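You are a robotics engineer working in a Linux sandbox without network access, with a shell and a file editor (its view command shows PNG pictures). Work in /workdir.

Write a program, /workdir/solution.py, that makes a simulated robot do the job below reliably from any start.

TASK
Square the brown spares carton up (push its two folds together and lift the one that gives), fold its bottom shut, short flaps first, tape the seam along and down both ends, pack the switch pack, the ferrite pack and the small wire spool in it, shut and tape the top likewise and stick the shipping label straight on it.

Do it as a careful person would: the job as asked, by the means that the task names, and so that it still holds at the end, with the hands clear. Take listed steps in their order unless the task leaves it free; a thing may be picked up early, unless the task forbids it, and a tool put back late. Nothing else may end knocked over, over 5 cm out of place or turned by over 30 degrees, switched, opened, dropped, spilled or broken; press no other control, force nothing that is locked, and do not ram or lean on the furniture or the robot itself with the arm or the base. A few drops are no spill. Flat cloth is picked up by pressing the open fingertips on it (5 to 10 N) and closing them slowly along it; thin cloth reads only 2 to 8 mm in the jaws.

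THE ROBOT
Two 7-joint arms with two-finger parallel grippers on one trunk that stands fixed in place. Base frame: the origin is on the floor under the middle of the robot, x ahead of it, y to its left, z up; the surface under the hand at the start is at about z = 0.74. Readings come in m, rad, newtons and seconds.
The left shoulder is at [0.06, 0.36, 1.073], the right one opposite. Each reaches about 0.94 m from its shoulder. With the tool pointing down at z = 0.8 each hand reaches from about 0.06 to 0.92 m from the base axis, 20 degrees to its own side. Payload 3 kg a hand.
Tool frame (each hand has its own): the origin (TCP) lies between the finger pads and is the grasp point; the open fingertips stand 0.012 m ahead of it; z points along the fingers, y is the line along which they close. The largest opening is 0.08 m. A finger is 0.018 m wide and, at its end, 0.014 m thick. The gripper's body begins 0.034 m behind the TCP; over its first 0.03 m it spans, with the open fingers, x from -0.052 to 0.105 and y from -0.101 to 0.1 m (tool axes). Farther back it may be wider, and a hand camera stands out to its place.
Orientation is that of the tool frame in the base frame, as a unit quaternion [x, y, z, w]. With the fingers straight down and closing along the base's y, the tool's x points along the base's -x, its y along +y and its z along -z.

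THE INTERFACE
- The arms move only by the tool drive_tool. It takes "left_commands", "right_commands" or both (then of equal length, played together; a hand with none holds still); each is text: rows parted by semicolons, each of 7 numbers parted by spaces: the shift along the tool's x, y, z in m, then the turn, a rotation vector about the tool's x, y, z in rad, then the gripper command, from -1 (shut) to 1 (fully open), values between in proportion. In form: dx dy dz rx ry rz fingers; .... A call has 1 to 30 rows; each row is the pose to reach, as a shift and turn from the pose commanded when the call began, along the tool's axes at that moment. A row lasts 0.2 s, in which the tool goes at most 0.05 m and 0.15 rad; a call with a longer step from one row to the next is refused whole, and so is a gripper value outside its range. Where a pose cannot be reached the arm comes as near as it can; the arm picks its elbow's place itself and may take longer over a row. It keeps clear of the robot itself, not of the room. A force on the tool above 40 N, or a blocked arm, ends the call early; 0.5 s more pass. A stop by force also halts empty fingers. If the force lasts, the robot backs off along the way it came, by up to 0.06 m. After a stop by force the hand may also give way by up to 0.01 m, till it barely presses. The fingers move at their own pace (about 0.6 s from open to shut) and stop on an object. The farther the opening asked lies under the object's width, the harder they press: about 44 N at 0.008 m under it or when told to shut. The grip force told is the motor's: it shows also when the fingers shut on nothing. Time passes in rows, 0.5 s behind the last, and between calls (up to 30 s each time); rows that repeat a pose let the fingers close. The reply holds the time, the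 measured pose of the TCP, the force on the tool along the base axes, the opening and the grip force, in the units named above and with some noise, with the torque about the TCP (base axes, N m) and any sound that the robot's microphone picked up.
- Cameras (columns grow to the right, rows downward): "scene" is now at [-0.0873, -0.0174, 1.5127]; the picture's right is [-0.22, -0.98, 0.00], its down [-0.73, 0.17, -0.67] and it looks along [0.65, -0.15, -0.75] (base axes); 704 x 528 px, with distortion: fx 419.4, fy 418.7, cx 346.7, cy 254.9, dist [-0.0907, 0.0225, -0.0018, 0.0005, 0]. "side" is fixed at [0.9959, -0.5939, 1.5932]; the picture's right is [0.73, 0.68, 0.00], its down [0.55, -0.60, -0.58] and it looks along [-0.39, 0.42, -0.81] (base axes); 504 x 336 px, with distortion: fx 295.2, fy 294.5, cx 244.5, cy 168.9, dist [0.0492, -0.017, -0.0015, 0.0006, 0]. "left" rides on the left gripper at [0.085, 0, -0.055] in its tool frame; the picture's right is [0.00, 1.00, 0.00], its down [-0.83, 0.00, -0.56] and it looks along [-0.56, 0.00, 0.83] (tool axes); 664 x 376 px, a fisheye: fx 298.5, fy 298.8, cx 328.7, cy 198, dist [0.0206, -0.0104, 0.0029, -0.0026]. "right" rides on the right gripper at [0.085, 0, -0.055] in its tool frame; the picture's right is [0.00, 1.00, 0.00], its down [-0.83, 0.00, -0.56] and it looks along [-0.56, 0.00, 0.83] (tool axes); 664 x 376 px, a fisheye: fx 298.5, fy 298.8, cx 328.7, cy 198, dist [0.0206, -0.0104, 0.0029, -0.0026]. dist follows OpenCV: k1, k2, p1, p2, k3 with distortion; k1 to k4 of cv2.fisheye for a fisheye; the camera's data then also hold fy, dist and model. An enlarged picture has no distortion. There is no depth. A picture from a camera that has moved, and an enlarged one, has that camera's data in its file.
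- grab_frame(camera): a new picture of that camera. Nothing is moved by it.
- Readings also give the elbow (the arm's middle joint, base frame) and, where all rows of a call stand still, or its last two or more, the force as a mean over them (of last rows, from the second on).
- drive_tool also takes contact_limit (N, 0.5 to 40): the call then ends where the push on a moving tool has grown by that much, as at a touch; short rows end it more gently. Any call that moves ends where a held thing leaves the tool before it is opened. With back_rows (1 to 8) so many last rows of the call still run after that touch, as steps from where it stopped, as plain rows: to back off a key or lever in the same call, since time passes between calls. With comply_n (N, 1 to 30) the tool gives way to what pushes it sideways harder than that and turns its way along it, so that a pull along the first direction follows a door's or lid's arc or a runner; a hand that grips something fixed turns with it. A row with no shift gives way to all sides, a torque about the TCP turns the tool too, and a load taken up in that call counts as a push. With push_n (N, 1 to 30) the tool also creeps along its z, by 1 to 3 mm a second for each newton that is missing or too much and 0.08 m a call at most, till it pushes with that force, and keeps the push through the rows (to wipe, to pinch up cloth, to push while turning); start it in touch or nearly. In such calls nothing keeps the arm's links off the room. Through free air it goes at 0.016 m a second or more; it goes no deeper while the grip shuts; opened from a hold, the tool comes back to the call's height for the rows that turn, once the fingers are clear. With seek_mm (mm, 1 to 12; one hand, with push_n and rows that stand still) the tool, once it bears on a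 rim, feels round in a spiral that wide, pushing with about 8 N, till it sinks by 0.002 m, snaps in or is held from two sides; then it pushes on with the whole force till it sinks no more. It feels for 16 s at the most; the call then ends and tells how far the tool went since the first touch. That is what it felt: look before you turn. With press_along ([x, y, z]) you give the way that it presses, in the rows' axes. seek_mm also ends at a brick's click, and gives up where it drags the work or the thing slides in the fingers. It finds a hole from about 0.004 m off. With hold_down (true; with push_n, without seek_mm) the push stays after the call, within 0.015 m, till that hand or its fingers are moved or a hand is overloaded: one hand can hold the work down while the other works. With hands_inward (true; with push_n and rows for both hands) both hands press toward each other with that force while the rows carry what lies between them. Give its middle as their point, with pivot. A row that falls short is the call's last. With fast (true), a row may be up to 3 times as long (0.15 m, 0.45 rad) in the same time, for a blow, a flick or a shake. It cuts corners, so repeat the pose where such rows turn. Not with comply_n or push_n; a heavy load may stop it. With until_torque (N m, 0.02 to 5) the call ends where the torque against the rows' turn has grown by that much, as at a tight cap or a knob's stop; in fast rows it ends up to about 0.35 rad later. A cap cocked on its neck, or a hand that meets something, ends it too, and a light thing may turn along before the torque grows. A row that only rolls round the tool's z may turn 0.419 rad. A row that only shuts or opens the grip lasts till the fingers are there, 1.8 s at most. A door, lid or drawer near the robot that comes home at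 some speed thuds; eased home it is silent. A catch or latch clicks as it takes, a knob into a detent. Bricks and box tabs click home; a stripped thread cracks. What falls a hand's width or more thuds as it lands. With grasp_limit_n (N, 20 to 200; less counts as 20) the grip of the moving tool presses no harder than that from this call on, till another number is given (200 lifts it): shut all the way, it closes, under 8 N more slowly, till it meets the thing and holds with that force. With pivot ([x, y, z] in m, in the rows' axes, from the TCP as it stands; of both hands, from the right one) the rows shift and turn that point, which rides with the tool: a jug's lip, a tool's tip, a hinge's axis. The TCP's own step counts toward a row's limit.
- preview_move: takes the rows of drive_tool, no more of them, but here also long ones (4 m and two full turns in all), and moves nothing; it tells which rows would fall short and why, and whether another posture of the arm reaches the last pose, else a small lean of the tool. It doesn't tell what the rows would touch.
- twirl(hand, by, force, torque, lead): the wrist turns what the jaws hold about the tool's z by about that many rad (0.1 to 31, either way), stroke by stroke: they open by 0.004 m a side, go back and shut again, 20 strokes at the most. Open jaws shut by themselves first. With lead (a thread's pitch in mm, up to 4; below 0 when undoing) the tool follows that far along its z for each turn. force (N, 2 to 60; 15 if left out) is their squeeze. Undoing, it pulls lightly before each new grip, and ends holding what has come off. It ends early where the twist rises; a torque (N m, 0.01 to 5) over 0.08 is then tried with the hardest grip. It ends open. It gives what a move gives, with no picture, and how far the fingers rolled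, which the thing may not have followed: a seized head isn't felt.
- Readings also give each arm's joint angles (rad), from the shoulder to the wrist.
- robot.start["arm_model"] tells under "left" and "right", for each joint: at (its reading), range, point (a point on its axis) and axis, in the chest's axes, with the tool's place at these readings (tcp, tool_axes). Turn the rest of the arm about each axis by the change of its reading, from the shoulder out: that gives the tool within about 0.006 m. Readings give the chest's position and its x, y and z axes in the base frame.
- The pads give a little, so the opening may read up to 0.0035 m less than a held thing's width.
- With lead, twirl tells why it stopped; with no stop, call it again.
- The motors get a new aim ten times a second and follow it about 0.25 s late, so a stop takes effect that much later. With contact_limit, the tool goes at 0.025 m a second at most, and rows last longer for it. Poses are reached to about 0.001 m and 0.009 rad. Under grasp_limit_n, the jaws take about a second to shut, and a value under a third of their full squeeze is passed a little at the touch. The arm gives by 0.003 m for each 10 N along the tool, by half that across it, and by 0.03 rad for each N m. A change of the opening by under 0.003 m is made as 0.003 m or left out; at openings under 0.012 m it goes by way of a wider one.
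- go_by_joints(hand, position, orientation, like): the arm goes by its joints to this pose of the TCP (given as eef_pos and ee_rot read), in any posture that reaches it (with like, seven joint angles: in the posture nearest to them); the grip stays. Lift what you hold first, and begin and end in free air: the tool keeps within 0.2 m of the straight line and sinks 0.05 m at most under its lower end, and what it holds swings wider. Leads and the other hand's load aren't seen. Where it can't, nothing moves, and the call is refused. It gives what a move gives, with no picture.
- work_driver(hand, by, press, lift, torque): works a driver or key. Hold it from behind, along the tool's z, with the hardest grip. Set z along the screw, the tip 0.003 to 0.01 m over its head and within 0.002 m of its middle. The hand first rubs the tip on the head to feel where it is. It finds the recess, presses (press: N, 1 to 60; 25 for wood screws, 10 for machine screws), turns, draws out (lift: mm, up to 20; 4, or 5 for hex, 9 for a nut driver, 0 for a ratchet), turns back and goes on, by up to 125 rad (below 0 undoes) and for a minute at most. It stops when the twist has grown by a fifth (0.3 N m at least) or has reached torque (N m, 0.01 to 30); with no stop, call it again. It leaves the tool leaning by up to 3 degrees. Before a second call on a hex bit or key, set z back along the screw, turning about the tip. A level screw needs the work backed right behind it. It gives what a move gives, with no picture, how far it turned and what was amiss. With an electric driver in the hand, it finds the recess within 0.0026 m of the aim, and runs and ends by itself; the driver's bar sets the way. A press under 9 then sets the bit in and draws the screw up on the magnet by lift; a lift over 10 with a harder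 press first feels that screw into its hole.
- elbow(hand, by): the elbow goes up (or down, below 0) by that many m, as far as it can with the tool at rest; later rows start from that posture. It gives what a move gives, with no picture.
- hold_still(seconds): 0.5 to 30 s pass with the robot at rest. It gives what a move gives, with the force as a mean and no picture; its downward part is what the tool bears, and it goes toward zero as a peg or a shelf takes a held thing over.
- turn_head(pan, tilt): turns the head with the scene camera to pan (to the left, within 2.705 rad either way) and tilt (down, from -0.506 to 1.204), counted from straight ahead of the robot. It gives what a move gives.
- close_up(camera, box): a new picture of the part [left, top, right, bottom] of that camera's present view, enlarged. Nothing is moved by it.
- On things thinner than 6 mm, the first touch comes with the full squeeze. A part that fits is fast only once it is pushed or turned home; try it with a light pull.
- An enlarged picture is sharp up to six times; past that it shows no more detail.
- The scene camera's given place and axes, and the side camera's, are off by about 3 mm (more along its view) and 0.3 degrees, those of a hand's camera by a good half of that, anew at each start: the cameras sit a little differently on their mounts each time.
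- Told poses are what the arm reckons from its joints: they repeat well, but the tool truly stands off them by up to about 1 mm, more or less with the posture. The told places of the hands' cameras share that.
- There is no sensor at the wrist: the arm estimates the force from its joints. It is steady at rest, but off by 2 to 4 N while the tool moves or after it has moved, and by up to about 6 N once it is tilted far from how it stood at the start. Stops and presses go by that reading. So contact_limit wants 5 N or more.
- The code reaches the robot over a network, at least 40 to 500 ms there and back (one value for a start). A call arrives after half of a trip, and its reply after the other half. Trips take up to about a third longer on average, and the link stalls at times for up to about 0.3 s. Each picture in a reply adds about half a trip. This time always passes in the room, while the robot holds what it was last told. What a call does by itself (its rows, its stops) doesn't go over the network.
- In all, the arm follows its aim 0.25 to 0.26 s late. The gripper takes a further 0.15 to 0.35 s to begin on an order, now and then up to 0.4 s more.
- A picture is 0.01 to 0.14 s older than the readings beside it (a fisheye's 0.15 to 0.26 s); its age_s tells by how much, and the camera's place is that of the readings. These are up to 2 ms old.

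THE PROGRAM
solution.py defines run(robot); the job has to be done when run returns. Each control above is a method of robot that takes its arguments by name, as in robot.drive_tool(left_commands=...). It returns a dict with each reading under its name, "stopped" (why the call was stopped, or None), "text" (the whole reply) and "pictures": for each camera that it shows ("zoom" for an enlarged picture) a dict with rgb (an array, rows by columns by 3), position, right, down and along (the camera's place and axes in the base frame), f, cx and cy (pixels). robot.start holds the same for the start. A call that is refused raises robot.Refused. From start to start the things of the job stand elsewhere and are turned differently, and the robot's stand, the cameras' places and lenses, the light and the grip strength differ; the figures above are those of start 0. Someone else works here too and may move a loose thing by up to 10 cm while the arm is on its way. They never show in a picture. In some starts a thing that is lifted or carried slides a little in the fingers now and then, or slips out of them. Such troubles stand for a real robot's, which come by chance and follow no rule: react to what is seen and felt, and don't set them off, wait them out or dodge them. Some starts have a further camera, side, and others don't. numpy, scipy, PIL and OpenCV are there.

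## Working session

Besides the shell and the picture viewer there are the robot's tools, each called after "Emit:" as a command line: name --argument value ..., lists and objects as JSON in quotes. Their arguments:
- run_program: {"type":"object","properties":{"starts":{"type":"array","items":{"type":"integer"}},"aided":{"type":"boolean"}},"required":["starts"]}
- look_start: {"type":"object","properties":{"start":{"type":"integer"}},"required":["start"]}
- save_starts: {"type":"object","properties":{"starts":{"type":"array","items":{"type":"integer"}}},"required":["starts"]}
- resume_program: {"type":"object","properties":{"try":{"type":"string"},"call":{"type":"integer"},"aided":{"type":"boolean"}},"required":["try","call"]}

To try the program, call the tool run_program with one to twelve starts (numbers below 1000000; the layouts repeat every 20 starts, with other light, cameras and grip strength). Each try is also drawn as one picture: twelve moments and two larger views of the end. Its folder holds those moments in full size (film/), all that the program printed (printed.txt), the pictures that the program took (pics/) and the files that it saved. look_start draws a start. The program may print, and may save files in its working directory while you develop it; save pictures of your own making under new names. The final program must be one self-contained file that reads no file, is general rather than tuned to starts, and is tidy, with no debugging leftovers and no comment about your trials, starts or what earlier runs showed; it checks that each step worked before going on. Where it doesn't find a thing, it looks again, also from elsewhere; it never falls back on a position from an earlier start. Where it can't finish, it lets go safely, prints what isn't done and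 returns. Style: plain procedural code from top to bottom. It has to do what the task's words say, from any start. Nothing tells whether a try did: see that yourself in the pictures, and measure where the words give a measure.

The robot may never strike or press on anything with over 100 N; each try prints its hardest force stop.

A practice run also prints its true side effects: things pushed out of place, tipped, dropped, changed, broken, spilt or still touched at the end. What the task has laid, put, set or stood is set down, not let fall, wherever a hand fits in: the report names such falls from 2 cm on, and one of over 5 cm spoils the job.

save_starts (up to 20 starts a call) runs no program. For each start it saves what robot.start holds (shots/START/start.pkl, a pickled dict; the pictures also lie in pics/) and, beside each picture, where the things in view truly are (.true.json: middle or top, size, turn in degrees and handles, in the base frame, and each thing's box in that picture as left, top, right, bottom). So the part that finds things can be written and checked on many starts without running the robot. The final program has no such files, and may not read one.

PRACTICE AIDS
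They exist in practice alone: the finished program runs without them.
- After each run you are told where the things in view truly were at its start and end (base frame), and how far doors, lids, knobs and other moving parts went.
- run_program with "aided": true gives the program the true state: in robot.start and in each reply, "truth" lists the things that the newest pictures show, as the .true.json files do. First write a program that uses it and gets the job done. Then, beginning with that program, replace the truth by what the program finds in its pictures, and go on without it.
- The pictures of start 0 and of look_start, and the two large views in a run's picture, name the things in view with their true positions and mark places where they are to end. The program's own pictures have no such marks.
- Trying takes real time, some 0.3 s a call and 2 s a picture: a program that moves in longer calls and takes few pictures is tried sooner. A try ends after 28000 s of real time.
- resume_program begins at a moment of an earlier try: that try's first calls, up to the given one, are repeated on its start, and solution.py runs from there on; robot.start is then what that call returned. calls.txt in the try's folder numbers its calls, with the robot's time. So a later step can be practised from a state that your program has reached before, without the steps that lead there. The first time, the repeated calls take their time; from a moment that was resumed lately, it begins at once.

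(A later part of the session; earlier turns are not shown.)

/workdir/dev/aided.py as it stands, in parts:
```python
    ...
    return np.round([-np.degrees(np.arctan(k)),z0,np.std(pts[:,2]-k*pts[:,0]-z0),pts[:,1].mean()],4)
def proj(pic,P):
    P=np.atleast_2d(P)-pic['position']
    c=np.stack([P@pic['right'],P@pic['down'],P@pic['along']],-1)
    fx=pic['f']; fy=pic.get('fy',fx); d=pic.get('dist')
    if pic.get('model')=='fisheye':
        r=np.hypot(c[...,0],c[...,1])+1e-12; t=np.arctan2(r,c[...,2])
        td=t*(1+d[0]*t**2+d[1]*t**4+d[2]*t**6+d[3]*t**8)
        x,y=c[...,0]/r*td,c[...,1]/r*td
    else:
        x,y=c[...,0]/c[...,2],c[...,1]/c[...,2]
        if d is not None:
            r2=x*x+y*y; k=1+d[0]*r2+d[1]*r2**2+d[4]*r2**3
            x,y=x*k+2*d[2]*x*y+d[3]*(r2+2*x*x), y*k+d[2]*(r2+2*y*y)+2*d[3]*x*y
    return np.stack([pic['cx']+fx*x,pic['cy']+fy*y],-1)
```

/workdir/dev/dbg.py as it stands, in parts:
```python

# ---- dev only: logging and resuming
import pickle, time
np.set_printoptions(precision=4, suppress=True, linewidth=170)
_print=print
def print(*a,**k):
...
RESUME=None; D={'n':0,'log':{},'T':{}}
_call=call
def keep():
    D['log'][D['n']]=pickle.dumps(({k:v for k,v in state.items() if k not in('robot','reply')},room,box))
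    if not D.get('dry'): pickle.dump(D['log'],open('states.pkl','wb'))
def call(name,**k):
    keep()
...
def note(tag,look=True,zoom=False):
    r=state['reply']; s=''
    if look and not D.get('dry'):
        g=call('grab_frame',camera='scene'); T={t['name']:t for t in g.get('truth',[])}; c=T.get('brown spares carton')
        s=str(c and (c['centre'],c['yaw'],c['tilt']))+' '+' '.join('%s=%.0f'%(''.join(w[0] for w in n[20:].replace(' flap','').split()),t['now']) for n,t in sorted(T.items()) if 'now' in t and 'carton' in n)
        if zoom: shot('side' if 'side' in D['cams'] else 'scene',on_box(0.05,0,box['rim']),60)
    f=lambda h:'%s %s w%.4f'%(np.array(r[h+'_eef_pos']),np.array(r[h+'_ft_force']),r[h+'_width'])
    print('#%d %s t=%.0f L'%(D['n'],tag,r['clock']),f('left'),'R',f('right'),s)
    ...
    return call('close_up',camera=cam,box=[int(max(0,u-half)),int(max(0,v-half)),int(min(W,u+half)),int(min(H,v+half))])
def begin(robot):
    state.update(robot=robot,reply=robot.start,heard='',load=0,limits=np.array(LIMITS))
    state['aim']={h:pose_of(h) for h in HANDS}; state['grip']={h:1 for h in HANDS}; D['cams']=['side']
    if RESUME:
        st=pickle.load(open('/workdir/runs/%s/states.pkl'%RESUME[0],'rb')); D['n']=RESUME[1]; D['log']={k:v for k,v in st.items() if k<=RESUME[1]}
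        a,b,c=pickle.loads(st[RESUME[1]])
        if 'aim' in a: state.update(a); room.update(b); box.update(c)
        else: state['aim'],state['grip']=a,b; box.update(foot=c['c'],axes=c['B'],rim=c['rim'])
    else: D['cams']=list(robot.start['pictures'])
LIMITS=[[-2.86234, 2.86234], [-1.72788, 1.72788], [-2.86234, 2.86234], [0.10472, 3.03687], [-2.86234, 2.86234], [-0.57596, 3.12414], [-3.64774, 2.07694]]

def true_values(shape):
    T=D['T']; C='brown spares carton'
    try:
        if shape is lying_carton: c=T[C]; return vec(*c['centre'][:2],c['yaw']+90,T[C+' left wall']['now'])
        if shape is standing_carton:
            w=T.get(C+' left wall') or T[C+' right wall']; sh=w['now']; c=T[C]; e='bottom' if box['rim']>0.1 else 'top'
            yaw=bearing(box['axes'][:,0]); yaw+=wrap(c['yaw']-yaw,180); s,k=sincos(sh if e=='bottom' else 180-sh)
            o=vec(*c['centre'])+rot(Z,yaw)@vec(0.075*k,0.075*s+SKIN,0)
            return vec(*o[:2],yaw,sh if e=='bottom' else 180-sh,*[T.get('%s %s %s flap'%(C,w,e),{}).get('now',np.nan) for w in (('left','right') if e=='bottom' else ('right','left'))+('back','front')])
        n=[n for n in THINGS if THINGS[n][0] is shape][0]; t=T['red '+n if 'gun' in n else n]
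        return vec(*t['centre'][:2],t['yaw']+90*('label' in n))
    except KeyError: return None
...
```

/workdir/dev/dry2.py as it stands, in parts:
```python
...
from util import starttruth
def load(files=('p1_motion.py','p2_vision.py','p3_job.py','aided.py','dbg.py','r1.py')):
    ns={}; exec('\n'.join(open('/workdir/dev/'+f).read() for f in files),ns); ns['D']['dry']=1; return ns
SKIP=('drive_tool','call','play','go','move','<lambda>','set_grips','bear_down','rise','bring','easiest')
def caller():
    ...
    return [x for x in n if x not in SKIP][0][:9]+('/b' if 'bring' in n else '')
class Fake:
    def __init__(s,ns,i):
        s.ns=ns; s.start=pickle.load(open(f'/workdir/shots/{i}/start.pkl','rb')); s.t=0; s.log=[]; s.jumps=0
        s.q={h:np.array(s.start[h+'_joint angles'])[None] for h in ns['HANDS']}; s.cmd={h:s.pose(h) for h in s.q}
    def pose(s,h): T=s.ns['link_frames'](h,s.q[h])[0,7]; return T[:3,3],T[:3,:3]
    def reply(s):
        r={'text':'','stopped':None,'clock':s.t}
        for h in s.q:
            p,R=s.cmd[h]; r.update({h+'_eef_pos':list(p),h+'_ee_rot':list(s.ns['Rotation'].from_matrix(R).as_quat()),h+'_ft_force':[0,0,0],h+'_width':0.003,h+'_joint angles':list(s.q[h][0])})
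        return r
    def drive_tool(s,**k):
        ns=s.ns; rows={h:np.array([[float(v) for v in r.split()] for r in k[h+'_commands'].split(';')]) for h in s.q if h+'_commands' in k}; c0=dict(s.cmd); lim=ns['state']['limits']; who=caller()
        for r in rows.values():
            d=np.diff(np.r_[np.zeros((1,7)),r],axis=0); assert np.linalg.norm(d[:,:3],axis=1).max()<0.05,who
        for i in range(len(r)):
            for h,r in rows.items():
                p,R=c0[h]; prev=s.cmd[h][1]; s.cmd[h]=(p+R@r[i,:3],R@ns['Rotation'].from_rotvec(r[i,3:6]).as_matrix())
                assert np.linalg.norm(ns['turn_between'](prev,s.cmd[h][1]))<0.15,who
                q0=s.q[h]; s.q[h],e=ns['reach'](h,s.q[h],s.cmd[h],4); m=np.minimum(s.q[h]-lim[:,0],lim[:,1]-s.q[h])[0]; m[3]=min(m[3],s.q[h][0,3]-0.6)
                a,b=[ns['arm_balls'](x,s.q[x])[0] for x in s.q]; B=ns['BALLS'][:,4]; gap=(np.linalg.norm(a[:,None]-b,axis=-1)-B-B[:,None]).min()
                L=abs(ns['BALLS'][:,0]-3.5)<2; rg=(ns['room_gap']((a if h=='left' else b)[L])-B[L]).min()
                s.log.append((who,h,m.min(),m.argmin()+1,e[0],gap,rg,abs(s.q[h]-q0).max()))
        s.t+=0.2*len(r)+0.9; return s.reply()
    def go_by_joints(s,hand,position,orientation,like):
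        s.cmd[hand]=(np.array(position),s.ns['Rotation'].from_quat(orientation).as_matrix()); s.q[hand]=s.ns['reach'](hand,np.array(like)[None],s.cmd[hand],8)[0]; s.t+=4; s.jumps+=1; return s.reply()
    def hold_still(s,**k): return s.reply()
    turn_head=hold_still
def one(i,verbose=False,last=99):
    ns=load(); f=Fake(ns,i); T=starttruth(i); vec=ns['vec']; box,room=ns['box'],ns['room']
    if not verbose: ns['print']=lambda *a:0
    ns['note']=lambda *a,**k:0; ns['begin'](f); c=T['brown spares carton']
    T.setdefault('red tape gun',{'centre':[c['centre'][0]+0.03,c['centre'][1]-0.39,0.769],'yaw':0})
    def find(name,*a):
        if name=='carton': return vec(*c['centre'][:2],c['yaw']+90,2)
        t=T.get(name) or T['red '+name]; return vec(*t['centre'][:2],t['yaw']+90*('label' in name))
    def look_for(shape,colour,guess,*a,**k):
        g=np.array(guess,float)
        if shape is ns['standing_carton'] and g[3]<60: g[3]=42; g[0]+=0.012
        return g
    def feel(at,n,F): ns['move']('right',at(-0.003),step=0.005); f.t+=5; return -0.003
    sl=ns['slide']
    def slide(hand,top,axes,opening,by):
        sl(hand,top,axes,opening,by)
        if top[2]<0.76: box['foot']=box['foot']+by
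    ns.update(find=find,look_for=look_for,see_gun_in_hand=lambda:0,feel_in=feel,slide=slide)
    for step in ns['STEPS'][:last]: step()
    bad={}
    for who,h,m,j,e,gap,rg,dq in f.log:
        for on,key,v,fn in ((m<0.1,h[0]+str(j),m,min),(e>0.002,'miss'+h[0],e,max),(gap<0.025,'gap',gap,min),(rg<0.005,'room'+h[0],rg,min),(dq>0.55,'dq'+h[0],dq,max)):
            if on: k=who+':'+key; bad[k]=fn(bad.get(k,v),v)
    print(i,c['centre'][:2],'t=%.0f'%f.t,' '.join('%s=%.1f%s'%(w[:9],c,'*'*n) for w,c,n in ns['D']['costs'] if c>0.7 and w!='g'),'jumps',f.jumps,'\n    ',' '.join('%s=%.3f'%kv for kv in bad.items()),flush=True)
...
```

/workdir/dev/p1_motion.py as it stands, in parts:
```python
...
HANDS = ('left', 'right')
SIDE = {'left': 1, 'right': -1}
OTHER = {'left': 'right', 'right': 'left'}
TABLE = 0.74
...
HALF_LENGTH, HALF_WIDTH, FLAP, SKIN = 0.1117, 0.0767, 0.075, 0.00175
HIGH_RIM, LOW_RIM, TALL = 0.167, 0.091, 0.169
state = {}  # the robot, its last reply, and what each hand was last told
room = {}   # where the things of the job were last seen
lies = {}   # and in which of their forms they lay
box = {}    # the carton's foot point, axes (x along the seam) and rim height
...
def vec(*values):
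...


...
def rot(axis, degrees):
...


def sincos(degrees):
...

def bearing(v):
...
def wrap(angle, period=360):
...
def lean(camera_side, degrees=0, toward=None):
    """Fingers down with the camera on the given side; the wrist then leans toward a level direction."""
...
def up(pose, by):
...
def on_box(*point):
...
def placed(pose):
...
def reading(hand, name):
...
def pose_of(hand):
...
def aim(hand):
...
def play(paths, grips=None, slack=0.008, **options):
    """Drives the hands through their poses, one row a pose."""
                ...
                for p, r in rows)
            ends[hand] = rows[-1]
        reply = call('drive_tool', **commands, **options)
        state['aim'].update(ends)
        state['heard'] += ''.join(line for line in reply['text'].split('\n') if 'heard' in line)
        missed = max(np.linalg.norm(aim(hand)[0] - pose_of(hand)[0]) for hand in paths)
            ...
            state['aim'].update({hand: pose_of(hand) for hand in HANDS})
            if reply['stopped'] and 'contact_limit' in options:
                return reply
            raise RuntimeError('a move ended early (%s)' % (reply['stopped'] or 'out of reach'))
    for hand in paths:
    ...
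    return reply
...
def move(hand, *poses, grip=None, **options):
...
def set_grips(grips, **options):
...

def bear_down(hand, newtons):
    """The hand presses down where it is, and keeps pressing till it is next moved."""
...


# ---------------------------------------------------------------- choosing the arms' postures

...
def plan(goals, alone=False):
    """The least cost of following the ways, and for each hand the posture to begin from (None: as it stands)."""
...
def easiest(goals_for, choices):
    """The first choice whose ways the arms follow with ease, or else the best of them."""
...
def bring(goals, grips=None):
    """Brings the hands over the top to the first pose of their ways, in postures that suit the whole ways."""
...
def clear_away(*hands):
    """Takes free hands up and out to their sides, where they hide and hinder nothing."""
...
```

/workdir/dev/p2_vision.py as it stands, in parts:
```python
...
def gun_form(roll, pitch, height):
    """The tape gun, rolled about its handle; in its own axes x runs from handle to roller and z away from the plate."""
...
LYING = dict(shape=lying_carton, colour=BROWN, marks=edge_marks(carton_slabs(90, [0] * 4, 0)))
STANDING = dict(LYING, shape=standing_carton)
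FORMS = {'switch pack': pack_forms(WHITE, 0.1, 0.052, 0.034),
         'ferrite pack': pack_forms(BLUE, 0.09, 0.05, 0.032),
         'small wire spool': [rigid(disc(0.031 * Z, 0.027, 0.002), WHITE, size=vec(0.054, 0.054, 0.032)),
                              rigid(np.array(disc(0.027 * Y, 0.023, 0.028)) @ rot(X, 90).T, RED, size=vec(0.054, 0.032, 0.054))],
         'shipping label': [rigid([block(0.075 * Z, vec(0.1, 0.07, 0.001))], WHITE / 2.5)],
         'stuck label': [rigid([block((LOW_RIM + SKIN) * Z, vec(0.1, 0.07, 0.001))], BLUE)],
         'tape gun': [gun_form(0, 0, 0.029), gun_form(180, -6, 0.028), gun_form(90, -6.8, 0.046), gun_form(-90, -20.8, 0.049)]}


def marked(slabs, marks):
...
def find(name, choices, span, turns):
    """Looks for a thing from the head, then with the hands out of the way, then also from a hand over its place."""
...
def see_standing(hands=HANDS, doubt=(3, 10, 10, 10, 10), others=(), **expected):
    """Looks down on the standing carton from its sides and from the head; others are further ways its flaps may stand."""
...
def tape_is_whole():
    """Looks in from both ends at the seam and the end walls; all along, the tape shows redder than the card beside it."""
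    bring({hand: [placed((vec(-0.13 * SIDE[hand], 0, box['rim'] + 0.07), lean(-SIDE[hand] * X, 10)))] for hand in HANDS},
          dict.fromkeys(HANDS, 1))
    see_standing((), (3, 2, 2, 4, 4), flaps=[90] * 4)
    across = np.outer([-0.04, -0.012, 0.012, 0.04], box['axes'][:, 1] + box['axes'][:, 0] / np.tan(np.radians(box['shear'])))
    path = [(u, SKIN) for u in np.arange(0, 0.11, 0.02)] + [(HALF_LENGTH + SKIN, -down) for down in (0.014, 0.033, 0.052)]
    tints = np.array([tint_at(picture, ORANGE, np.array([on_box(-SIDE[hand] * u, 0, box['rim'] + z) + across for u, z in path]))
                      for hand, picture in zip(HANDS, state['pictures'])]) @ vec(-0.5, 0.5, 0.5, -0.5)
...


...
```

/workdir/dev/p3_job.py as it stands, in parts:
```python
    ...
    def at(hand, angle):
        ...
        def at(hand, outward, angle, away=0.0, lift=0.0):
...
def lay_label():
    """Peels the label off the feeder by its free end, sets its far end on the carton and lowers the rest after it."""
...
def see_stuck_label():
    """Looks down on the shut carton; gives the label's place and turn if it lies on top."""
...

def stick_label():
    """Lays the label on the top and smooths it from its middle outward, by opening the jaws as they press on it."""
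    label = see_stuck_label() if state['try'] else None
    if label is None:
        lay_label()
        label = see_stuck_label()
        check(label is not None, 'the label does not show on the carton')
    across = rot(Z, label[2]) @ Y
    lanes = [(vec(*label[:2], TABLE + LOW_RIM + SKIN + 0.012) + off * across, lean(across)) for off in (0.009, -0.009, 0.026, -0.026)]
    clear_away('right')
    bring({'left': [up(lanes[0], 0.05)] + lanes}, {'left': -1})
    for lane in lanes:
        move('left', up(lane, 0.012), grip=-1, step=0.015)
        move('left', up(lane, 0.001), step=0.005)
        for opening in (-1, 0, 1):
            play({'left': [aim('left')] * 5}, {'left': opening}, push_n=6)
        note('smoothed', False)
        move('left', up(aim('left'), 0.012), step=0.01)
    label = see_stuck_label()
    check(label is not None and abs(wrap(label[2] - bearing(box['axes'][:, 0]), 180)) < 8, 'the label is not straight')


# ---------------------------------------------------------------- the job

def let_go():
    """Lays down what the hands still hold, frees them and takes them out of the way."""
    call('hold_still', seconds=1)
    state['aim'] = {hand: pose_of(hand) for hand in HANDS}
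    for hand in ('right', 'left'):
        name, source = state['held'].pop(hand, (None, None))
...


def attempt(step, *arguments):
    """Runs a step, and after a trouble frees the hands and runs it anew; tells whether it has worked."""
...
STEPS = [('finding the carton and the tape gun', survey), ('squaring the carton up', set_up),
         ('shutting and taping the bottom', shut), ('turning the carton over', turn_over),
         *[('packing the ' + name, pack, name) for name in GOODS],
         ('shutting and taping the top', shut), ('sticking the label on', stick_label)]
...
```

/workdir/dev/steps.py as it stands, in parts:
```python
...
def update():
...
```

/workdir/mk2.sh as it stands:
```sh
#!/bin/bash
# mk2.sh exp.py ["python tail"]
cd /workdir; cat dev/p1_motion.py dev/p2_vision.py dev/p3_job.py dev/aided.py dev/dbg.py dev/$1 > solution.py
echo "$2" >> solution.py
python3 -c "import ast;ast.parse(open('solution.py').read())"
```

```bash
cd /workdir/dev && python3 - <<'EOF'
s=open('p1_motion.py').read()
a=s.index('def bear_down'); b=s.index('# ---------------------------------------------------------------- choosing')
s=s[:a]+'''def downward(hand):
    return [float(v) for v in aim(hand)[1].T @ -Z]


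def bear_down(hand, newtons):
    """The hand presses down where it is, and keeps pressing till it is next moved."""
    play({hand: [aim(hand)] * 8}, push_n=newtons, press_along=downward(hand), hold_down=True)


def come_to(hand, pose):
    """Goes the last bit of the way to a thing gently; nothing may be met on it."""
    move(hand, pose, contact_limit=12)
    check(np.linalg.norm(pose_of(hand)[0] - pose[0]) < 0.005, 'the %s hand has met something' % hand)


def take_hold(hand, name, least, most, newtons=200):
    set_grips({hand: -1}, grasp_limit_n=newtons)
    check(least < reading(hand, 'width') < most, 'the %s is not in the jaws' % name)
    state['held'][hand] = name, aim(hand)


def release(hand, opening):
    state['held'].pop(hand, None)
    set_grips({hand: opening})


'''+s[b:]
s=s.replace("""            if reply['stopped'] and 'contact_limit' in options:
""","""            if reply['stopped'] and 'contact_limit' in options and 'left the tool' not in reply['stopped']:
""")
open('p1_motion.py','w').write(s)
s=open('p2_vision.py').read()
s=s.replace("""gun_form(-90, -20.8, 0.049)]}
""","""gun_form(-90, -20.8, 0.049)]}
FLAT_GUN = FORMS['tape gun'][0]
""")
open('p2_vision.py','w').write(s)
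s=open('p3_job.py').read()
s=s.replace("""    state['aim'] = {hand: pose_of(hand) for hand in HANDS}
    for number""","""    state.update(aim={hand: pose_of(hand) for hand in HANDS}, limits=np.array(robot.start['arm_model']['left']['range']))
    for number""")
open('p3_job.py','w').write(s)
s=open('aided.py').read()
open('aided.py','w').write('\n\n# ---- dev only\n'+s[s.index('def proj'):])
s=open('dbg.py').read()
s=s.replace("""pickle.dumps(({k:v for k,v in state.items() if k not in('robot','reply')},room,box))""","""pickle.dumps(({k:v for k,v in state.items() if k not in('robot','reply','pictures')},room,box,{n:form_name(f) for n,f in lies.items()}))""")
s=s.replace("def keep():","""def form_name(f):
    if f is LYING: return ('lying',0)
    if f is STANDING: return ('standing',0)
    return [(n,i) for n in FORMS for i,g in enumerate(FORMS[n]) if g is f][0]
def keep():""")
s=s.replace("""    if not D.get('dry'): pickle.dump(D['log'],open('states.pkl','wb'))
""","""    if not D.get('dry'): pickle.dump((D['n'],D['log'][D['n']]),open('states2.pkl','ab'))
""")
a=s.index('def begin'); b=s.index('LIMITS=[[')
s=s[:a]+'''def begin(robot):
    state.update(robot=robot,reply=robot.start,heard='',held={},limits=np.array(LIMITS)); state['try']=0
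    state['aim']={h:pose_of(h) for h in HANDS}; state['grip']={h:1 for h in HANDS}; D['cams']=list(robot.start['pictures']) if 'pictures' in robot.start else []
    if RESUME:
        import os
        d='/workdir/runs/%s/'%RESUME[0]; D['n']=RESUME[1]; st={}
        if os.path.exists(d+'states2.pkl'):
            f=open(d+'states2.pkl','rb')
            try:
                while 1: n,v=pickle.load(f); st[n]=v
            except EOFError: pass
        else: st=pickle.load(open(d+'states.pkl','rb'))
        for n in sorted(st):
            if n<RESUME[1]: pickle.dump((n,st[n]),open('states2.pkl','ab'))
        a,b,c,*l=pickle.loads(st[RESUME[1]]); state.update(a); room.update(b); box.update(c)
        for n,(k,i) in (l[0] if l else {}).items(): lies[n]=LYING if k=='lying' else STANDING if k=='standing' else FORMS[k][i]
        if not l:
            room['start']=vec(*room['start'][:2],TABLE); box['goods']={}; lies.update({n:FORMS[n][0] for n in FORMS if n in room}); lies['carton']=LYING
'''+s[b:]
a=s.index('def true_values')
s=s[:a]+'''def true_values(form):
    T=D['T']; C='brown spares carton'; n=form_name(form)[0]
    try:
        if form is LYING: c=T[C]; return vec(*c['centre'][:2],c['yaw']+90,T[C+' left wall']['now'])
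        if form is STANDING:
            w=T.get(C+' left wall') or T[C+' right wall']; sh=w['now']; c=T[C]; e='bottom' if box['rim']>0.1 else 'top'
            yaw=bearing(box['axes'][:,0]); yaw+=wrap(c['yaw']-yaw,180); s,k=sincos(sh if e=='bottom' else 180-sh)
            o=vec(*c['centre'])+rot(Z,yaw)@vec(0.075*k,0.075*s+SKIN,0)
            return vec(*o[:2],yaw,sh if e=='bottom' else 180-sh,*[T.get('%s %s %s flap'%(C,w,e),{}).get('now',np.nan) for w in (('left','right') if e=='bottom' else ('right','left'))+('back','front')])
        t=T['red '+n if 'gun' in n else 'shipping label' if 'label' in n else n]
        return vec(*t['centre'][:2],t['yaw']+90*('label' in n))
    except KeyError: return None
def trace(pictures,fits):
    values,match,form=fits[-1]; n,i=form_name(form); t=true_values(form); s=''
    if t is not None:
        e=values-t; e[:2]*=1000; e[2]=0 if 'spool' in n else wrap(e[2],180); s='ERR '+' '.join('%.1f'%v for v in e)
    rest=' '.join('%s%d:%.2f'%(form_name(f)[0][0],form_name(f)[1],q) for _,q,f in fits[-2:-4:-1])
    print('  see#%d %s/%d %s q%.2f'%(D['n'],n,i,''.join(p['name'][0] for p in pictures),match),'(%.3f %.3f)'%tuple(values[:2]),' '.join('%.0f'%v for v in values[2:]),s,'['+rest+']' if rest else '')
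    D.setdefault('looks',[]).append(dict(n=D['n'],name=n,form=i,cams=[p['name'] for p in pictures],pos=[p['position'] for p in pictures],values=values,match=match,truth=t,rim=box.get('rim'),T=D['T'],box=dict(box)))
    pickle.dump(D['looks'],open('looks.pkl','wb'))
'''
s=s.replace("""    r=state['reply']; s=''
    if look""","""    r=state['reply']; s=''
    if tag.startswith('TROUBLE'):
        import traceback; print('  '+' < '.join('%s:%d'%(f.name,f.lineno) for f in traceback.extract_tb(__import__('sys').exc_info()[2])[::-1] if f.name not in('check','play','go','move','attempt','g'))); _print(tag[:110],'#%d'%D['n'])
    if not look and not tag.startswith(('smoothed',)): return print('  #%d'%D['n'],tag)
    if look""")
open('dbg.py','w').write(s)
open('r1.py','w').write('''

def logged(f):
    def g(*a):
        print('== %s %s #%d t=%.0f'%(f.__name__,a[0] if a and isinstance(a[0],str) else '',D['n'],state['reply']['clock'])); return f(*a)
    g.__name__=f.__name__; return g
for _n in 'make_room push_folds stand_up square_up spread_long_flaps crease_short_flaps fold_long_flaps lay_tape put_gun_back recover_gun turn_gun_over let_go lay_label draw_clear'.split(): globals()[_n]=logged(globals()[_n])
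FIRST,LAST=0,99
def before(): pass
def run(robot):
    begin(robot)
    try:
        before()
        for i,(what,f,*a) in list(enumerate(STEPS))[FIRST:LAST]:
            print('STEP',i,what,'#%d'%D['n'])
            if not attempt(f,*a): _print('GAVE UP at',i,what); break
        attempt(let_go); note('end')
    except Exception as e:
        import traceback; print(traceback.format_exc()[-900:]); _print('CRASH',repr(e)[:200]); note('fail')
''')
s=open('dry2.py').read()
a=s.index("    def find(name,*a):"); b=s.index("    bad={}")
s=s[:a]+'''    def find(name,choices,*a):
        t=T['brown spares carton'] if name=='carton' else T.get(name) or T['red '+name]
        room[name]=vec(*t['centre'][:2],t['yaw']+90,2) if name=='carton' else vec(*t['centre'][:2],t['yaw']+90*('label' in name)); ns['lies'][name]=choices[0][0]
    def look_for(choices,*a):
        form,g=choices[0]; g=np.array(g,float)
        return g,1,form
    def roll(at,n,st,F):
        for x in st: ns['move']('right',at(x,-0.004),step=0.007); f.t+=3
        return -0.004
    sl=ns['slide']
    def slide(hand,top,axes,opening,by):
        sl(hand,top,axes,opening,by)
        if top[2]<0.76: box['foot']=box['foot']+by
    def check(ok,t):
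        if not ok and 'jaws' not in t: print('CHECK',t)
    tw=ns['tape_is_whole']
    ns.update(find=find,look_for=look_for,see_handle=lambda:(0,-0.0124),roll_along=roll,slide=slide,check=check,see_inside=lambda n:0,tint_at=lambda p,c,P:np.zeros(P.shape[:-1]))
    ns['state']['pictures']=[0,0]
    for what,step,*a in ns['STEPS'][:last]: step(*a)
    ns['let_go']()
    if extra: extra(ns,f)
'''+s[b:]
s=s.replace("def one(i,verbose=False,last=99):","def one(i,verbose=False,last=99,extra=None):").replace("'rise','bring','easiest')","'rise','bring','easiest','come_to','release','take_hold','g')").replace("class Fake:\n","class Fake:\n    Refused=KeyboardInterrupt\n")
open('dry2.py','w').write(s)
EOF
(OMP_NUM_THREADS=1 timeout 550 python3 dry2.py 0 1 2 3 4 5 6 7 8 9 > /tmp/d1.txt 2>&1 & OMP_NUM_THREADS=1 timeout 550 python3 dry2.py 10 11 12 13 14 15 16 17 18 19 > /tmp/d2.txt 2>&1; wait); cat /tmp/d1.txt /tmp/d2.txt | cut -c1-330
```

```text
0 [0.625, -0.314] t=892 tape_is_w=1.2* jumps 26 
     crease_sh/b:gap=0.021 tape_is_w/b:gap=0.015 clear_awa:gap=0.014 see_stand/b:dql=0.601
1 [0.511, -0.291] t=911 tape_is_w=1.2* jumps 26 
     tape_is_w/b:gap=0.012 turn_over/b:gap=0.007 see_stand/b:l6=0.041 clear_awa:gap=0.018
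2 [0.657, -0.102] t=848 lift_gun=1.2* jumps 23 
     lay_tape:r4=0.097
3 [0.474, -0.203] t=857 stand_up=0.8* tape_is_w=0.7* turn_over=2.9* jumps 25 
     stand_up:gap=0.019 tape_is_w/b:gap=0.017 turn_over/b:gap=0.008 turn_over/b:l5=0.072 turn_over:l5=0.044 see_stand/b:l5=0.058
4 [0.624, -0.135] t=842  jumps 23 
     
5 [0.666, -0.215] t=862 stick_lab=4.3* jumps 26 
     stick_lab:l4=-0.131 stick_lab:missl=0.004 see_stand/b:l4=-0.014
6 [0.616, -0.208] t=861 tape_is_w=1.3* jumps 23 
     crease_sh/b:gap=0.015 tape_is_w/b:gap=0.012 turn_over/b:gap=0.007 clear_awa:gap=0.018 see_stand/b:dql=0.562
7 [0.522, -0.044] t=883 lift_gun=0.8* jumps 26 
     
8 [0.452, -0.062] t=853 lift_gun=1.7* lift_gun=1.3* jumps 25 
     lay_tape:r4=0.075 roll:r4=0.079
9 [0.581, -0.181] t=868 tape_is_w=1.2* jumps 25 
     tape_is_w/b:gap=0.016
10 [0.666, -0.152] t=842  jumps 22 
     
11 [0.528, -0.166] t=841 tape_is_w=1.0* jumps 23 
     tape_is_w/b:gap=0.019
12 [0.669, -0.155] t=847  jumps 22 
     
13 [0.628, -0.036] t=838 lift_gun=1.0* jumps 23 
     
14 [0.608, -0.108] t=839  jumps 24 
     
15 [0.619, -0.082] t=842  jumps 24 
     
16 [0.479, -0.062] t=845 lift_gun=0.7* jumps 24 
     
17 [0.622, -0.168] t=871 tape_is_w=0.8* jumps 28 
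     tape_is_w/b:gap=0.022 clear_awa:gap=0.020
18 [0.586, -0.245] t=878 tape_is_w=1.2* jumps 25 
     tape_is_w/b:gap=0.012 turn_over/b:gap=0.007 see_stand/b:l6=0.041 clear_awa:gap=0.009
19 [0.476, -0.219] t=851 tape_is_w=0.7* turn_over=2.5* jumps 23 
     square_up/b:gap=0.018 tape_is_w/b:gap=0.017 turn_over/b:gap=0.008 turn_over/b:l5=0.082 turn_over:l5=0.052 see_stand/b:l5=0.074
```

```bash
cd /workdir/dev && python3 - <<'EOF'
s=open('p2_vision.py').read()
a=s.index("    bring({hand: [placed((vec(-0.13 * SIDE[hand]"); b=s.index("    see_standing((), (3, 2, 2, 4, 4)")
s=s[:a]+'''    def views(end):
        return {hand: [placed((vec(0.13 * end * SIDE[hand], 0.03 * SIDE[hand], box['rim'] + 0.07), lean(end * SIDE[hand] * X, 10)))]
                for hand in HANDS}

    end, = easiest(views, [(-1,), (1,)])
    bring(views(end), dict.fromkeys(HANDS, 1))
'''+s[b:]
s=s.replace("on_box(-SIDE[hand] * u, 0, box['rim'] + z)","on_box(end * SIDE[hand] * u, 0, box['rim'] + z)")
open('p2_vision.py','w').write(s)
s=open('p3_job.py').read()
a=s.index("def stick_label"); b=s.index("# ---------------------------------------------------------------- the job")
s=s[:a]+'''def stick_label():
    """Lays the label on the top and smooths it from its middle outward, by opening the jaws as they press on it."""
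    def lanes(hand):
        middle, across = vec(*label[:2], TABLE + LOW_RIM + SKIN + 0.012), rot(Z, label[2]) @ Y
        return [(middle + off * across, lean(SIDE[hand] * across)) for off in (0.009, -0.009, 0.026, -0.026)]

    label = see_stuck_label() if state['try'] else None
    if label is None:
        lay_label()
        label = see_stuck_label()
        check(label is not None, 'the label does not show on the carton')
    hand = min(HANDS, key=lambda hand: plan({hand: lanes(hand)}, alone=True)[0])
    clear_away(OTHER[hand])
    bring({hand: [up(lanes(hand)[0], 0.05)] + lanes(hand)}, {hand: -1})
    for lane in lanes(hand):
        move(hand, up(lane, 0.012), grip=-1, step=0.015)
        move(hand, up(lane, 0.001), step=0.005)
        for opening in (-1, 0, 1):
            play({hand: [aim(hand)] * 5}, {hand: opening}, push_n=6)
        note('smoothed', False)
        move(hand, up(aim(hand), 0.012), step=0.01)
    label = see_stuck_label()
    check(label is not None and abs(wrap(label[2] - bearing(box['axes'][:, 0]), 180)) < 8, 'the label is not straight')


'''+s[b:]
open('p3_job.py','w').write(s)
EOF
(OMP_NUM_THREADS=1 timeout 550 python3 dry2.py 0 1 3 5 > /tmp/d1.txt 2>&1 & OMP_NUM_THREADS=1 timeout 550 python3 dry2.py 6 12 18 19 > /tmp/d2.txt 2>&1; wait); cat /tmp/d1.txt /tmp/d2.txt | cut -c1-330
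```

```text
0 [0.625, -0.314] t=887  jumps 25 
     crease_sh/b:gap=0.021 clear_awa:gap=0.014 see_stand/b:dql=0.601
1 [0.511, -0.291] t=908  jumps 26 
     see_stand/b:l6=0.040
3 [0.474, -0.203] t=855 stand_up=0.8* turn_over=2.9* jumps 24 
     stand_up:gap=0.019 turn_over/b:l5=0.072 turn_over:l5=0.044 see_stand/b:l5=0.057
5 [0.666, -0.215] t=845  jumps 23 
     
6 [0.616, -0.208] t=862  jumps 23 
     crease_sh/b:gap=0.015 clear_awa:gap=0.006 see_stand/b:dql=0.562
12 [0.669, -0.155] t=849  jumps 22 
     
18 [0.586, -0.245] t=872  jumps 24 
     see_stand/b:l6=0.040 clear_awa:gap=0.006
19 [0.476, -0.219] t=849 turn_over=2.5* jumps 22 
     square_up/b:gap=0.018 turn_over/b:l5=0.082 turn_over:l5=0.052 see_stand/b:l5=0.074
```

```bash
cd /workdir && ./mk2.sh r1.py && wc -l solution.py
```

```text
1588 solution.py
```

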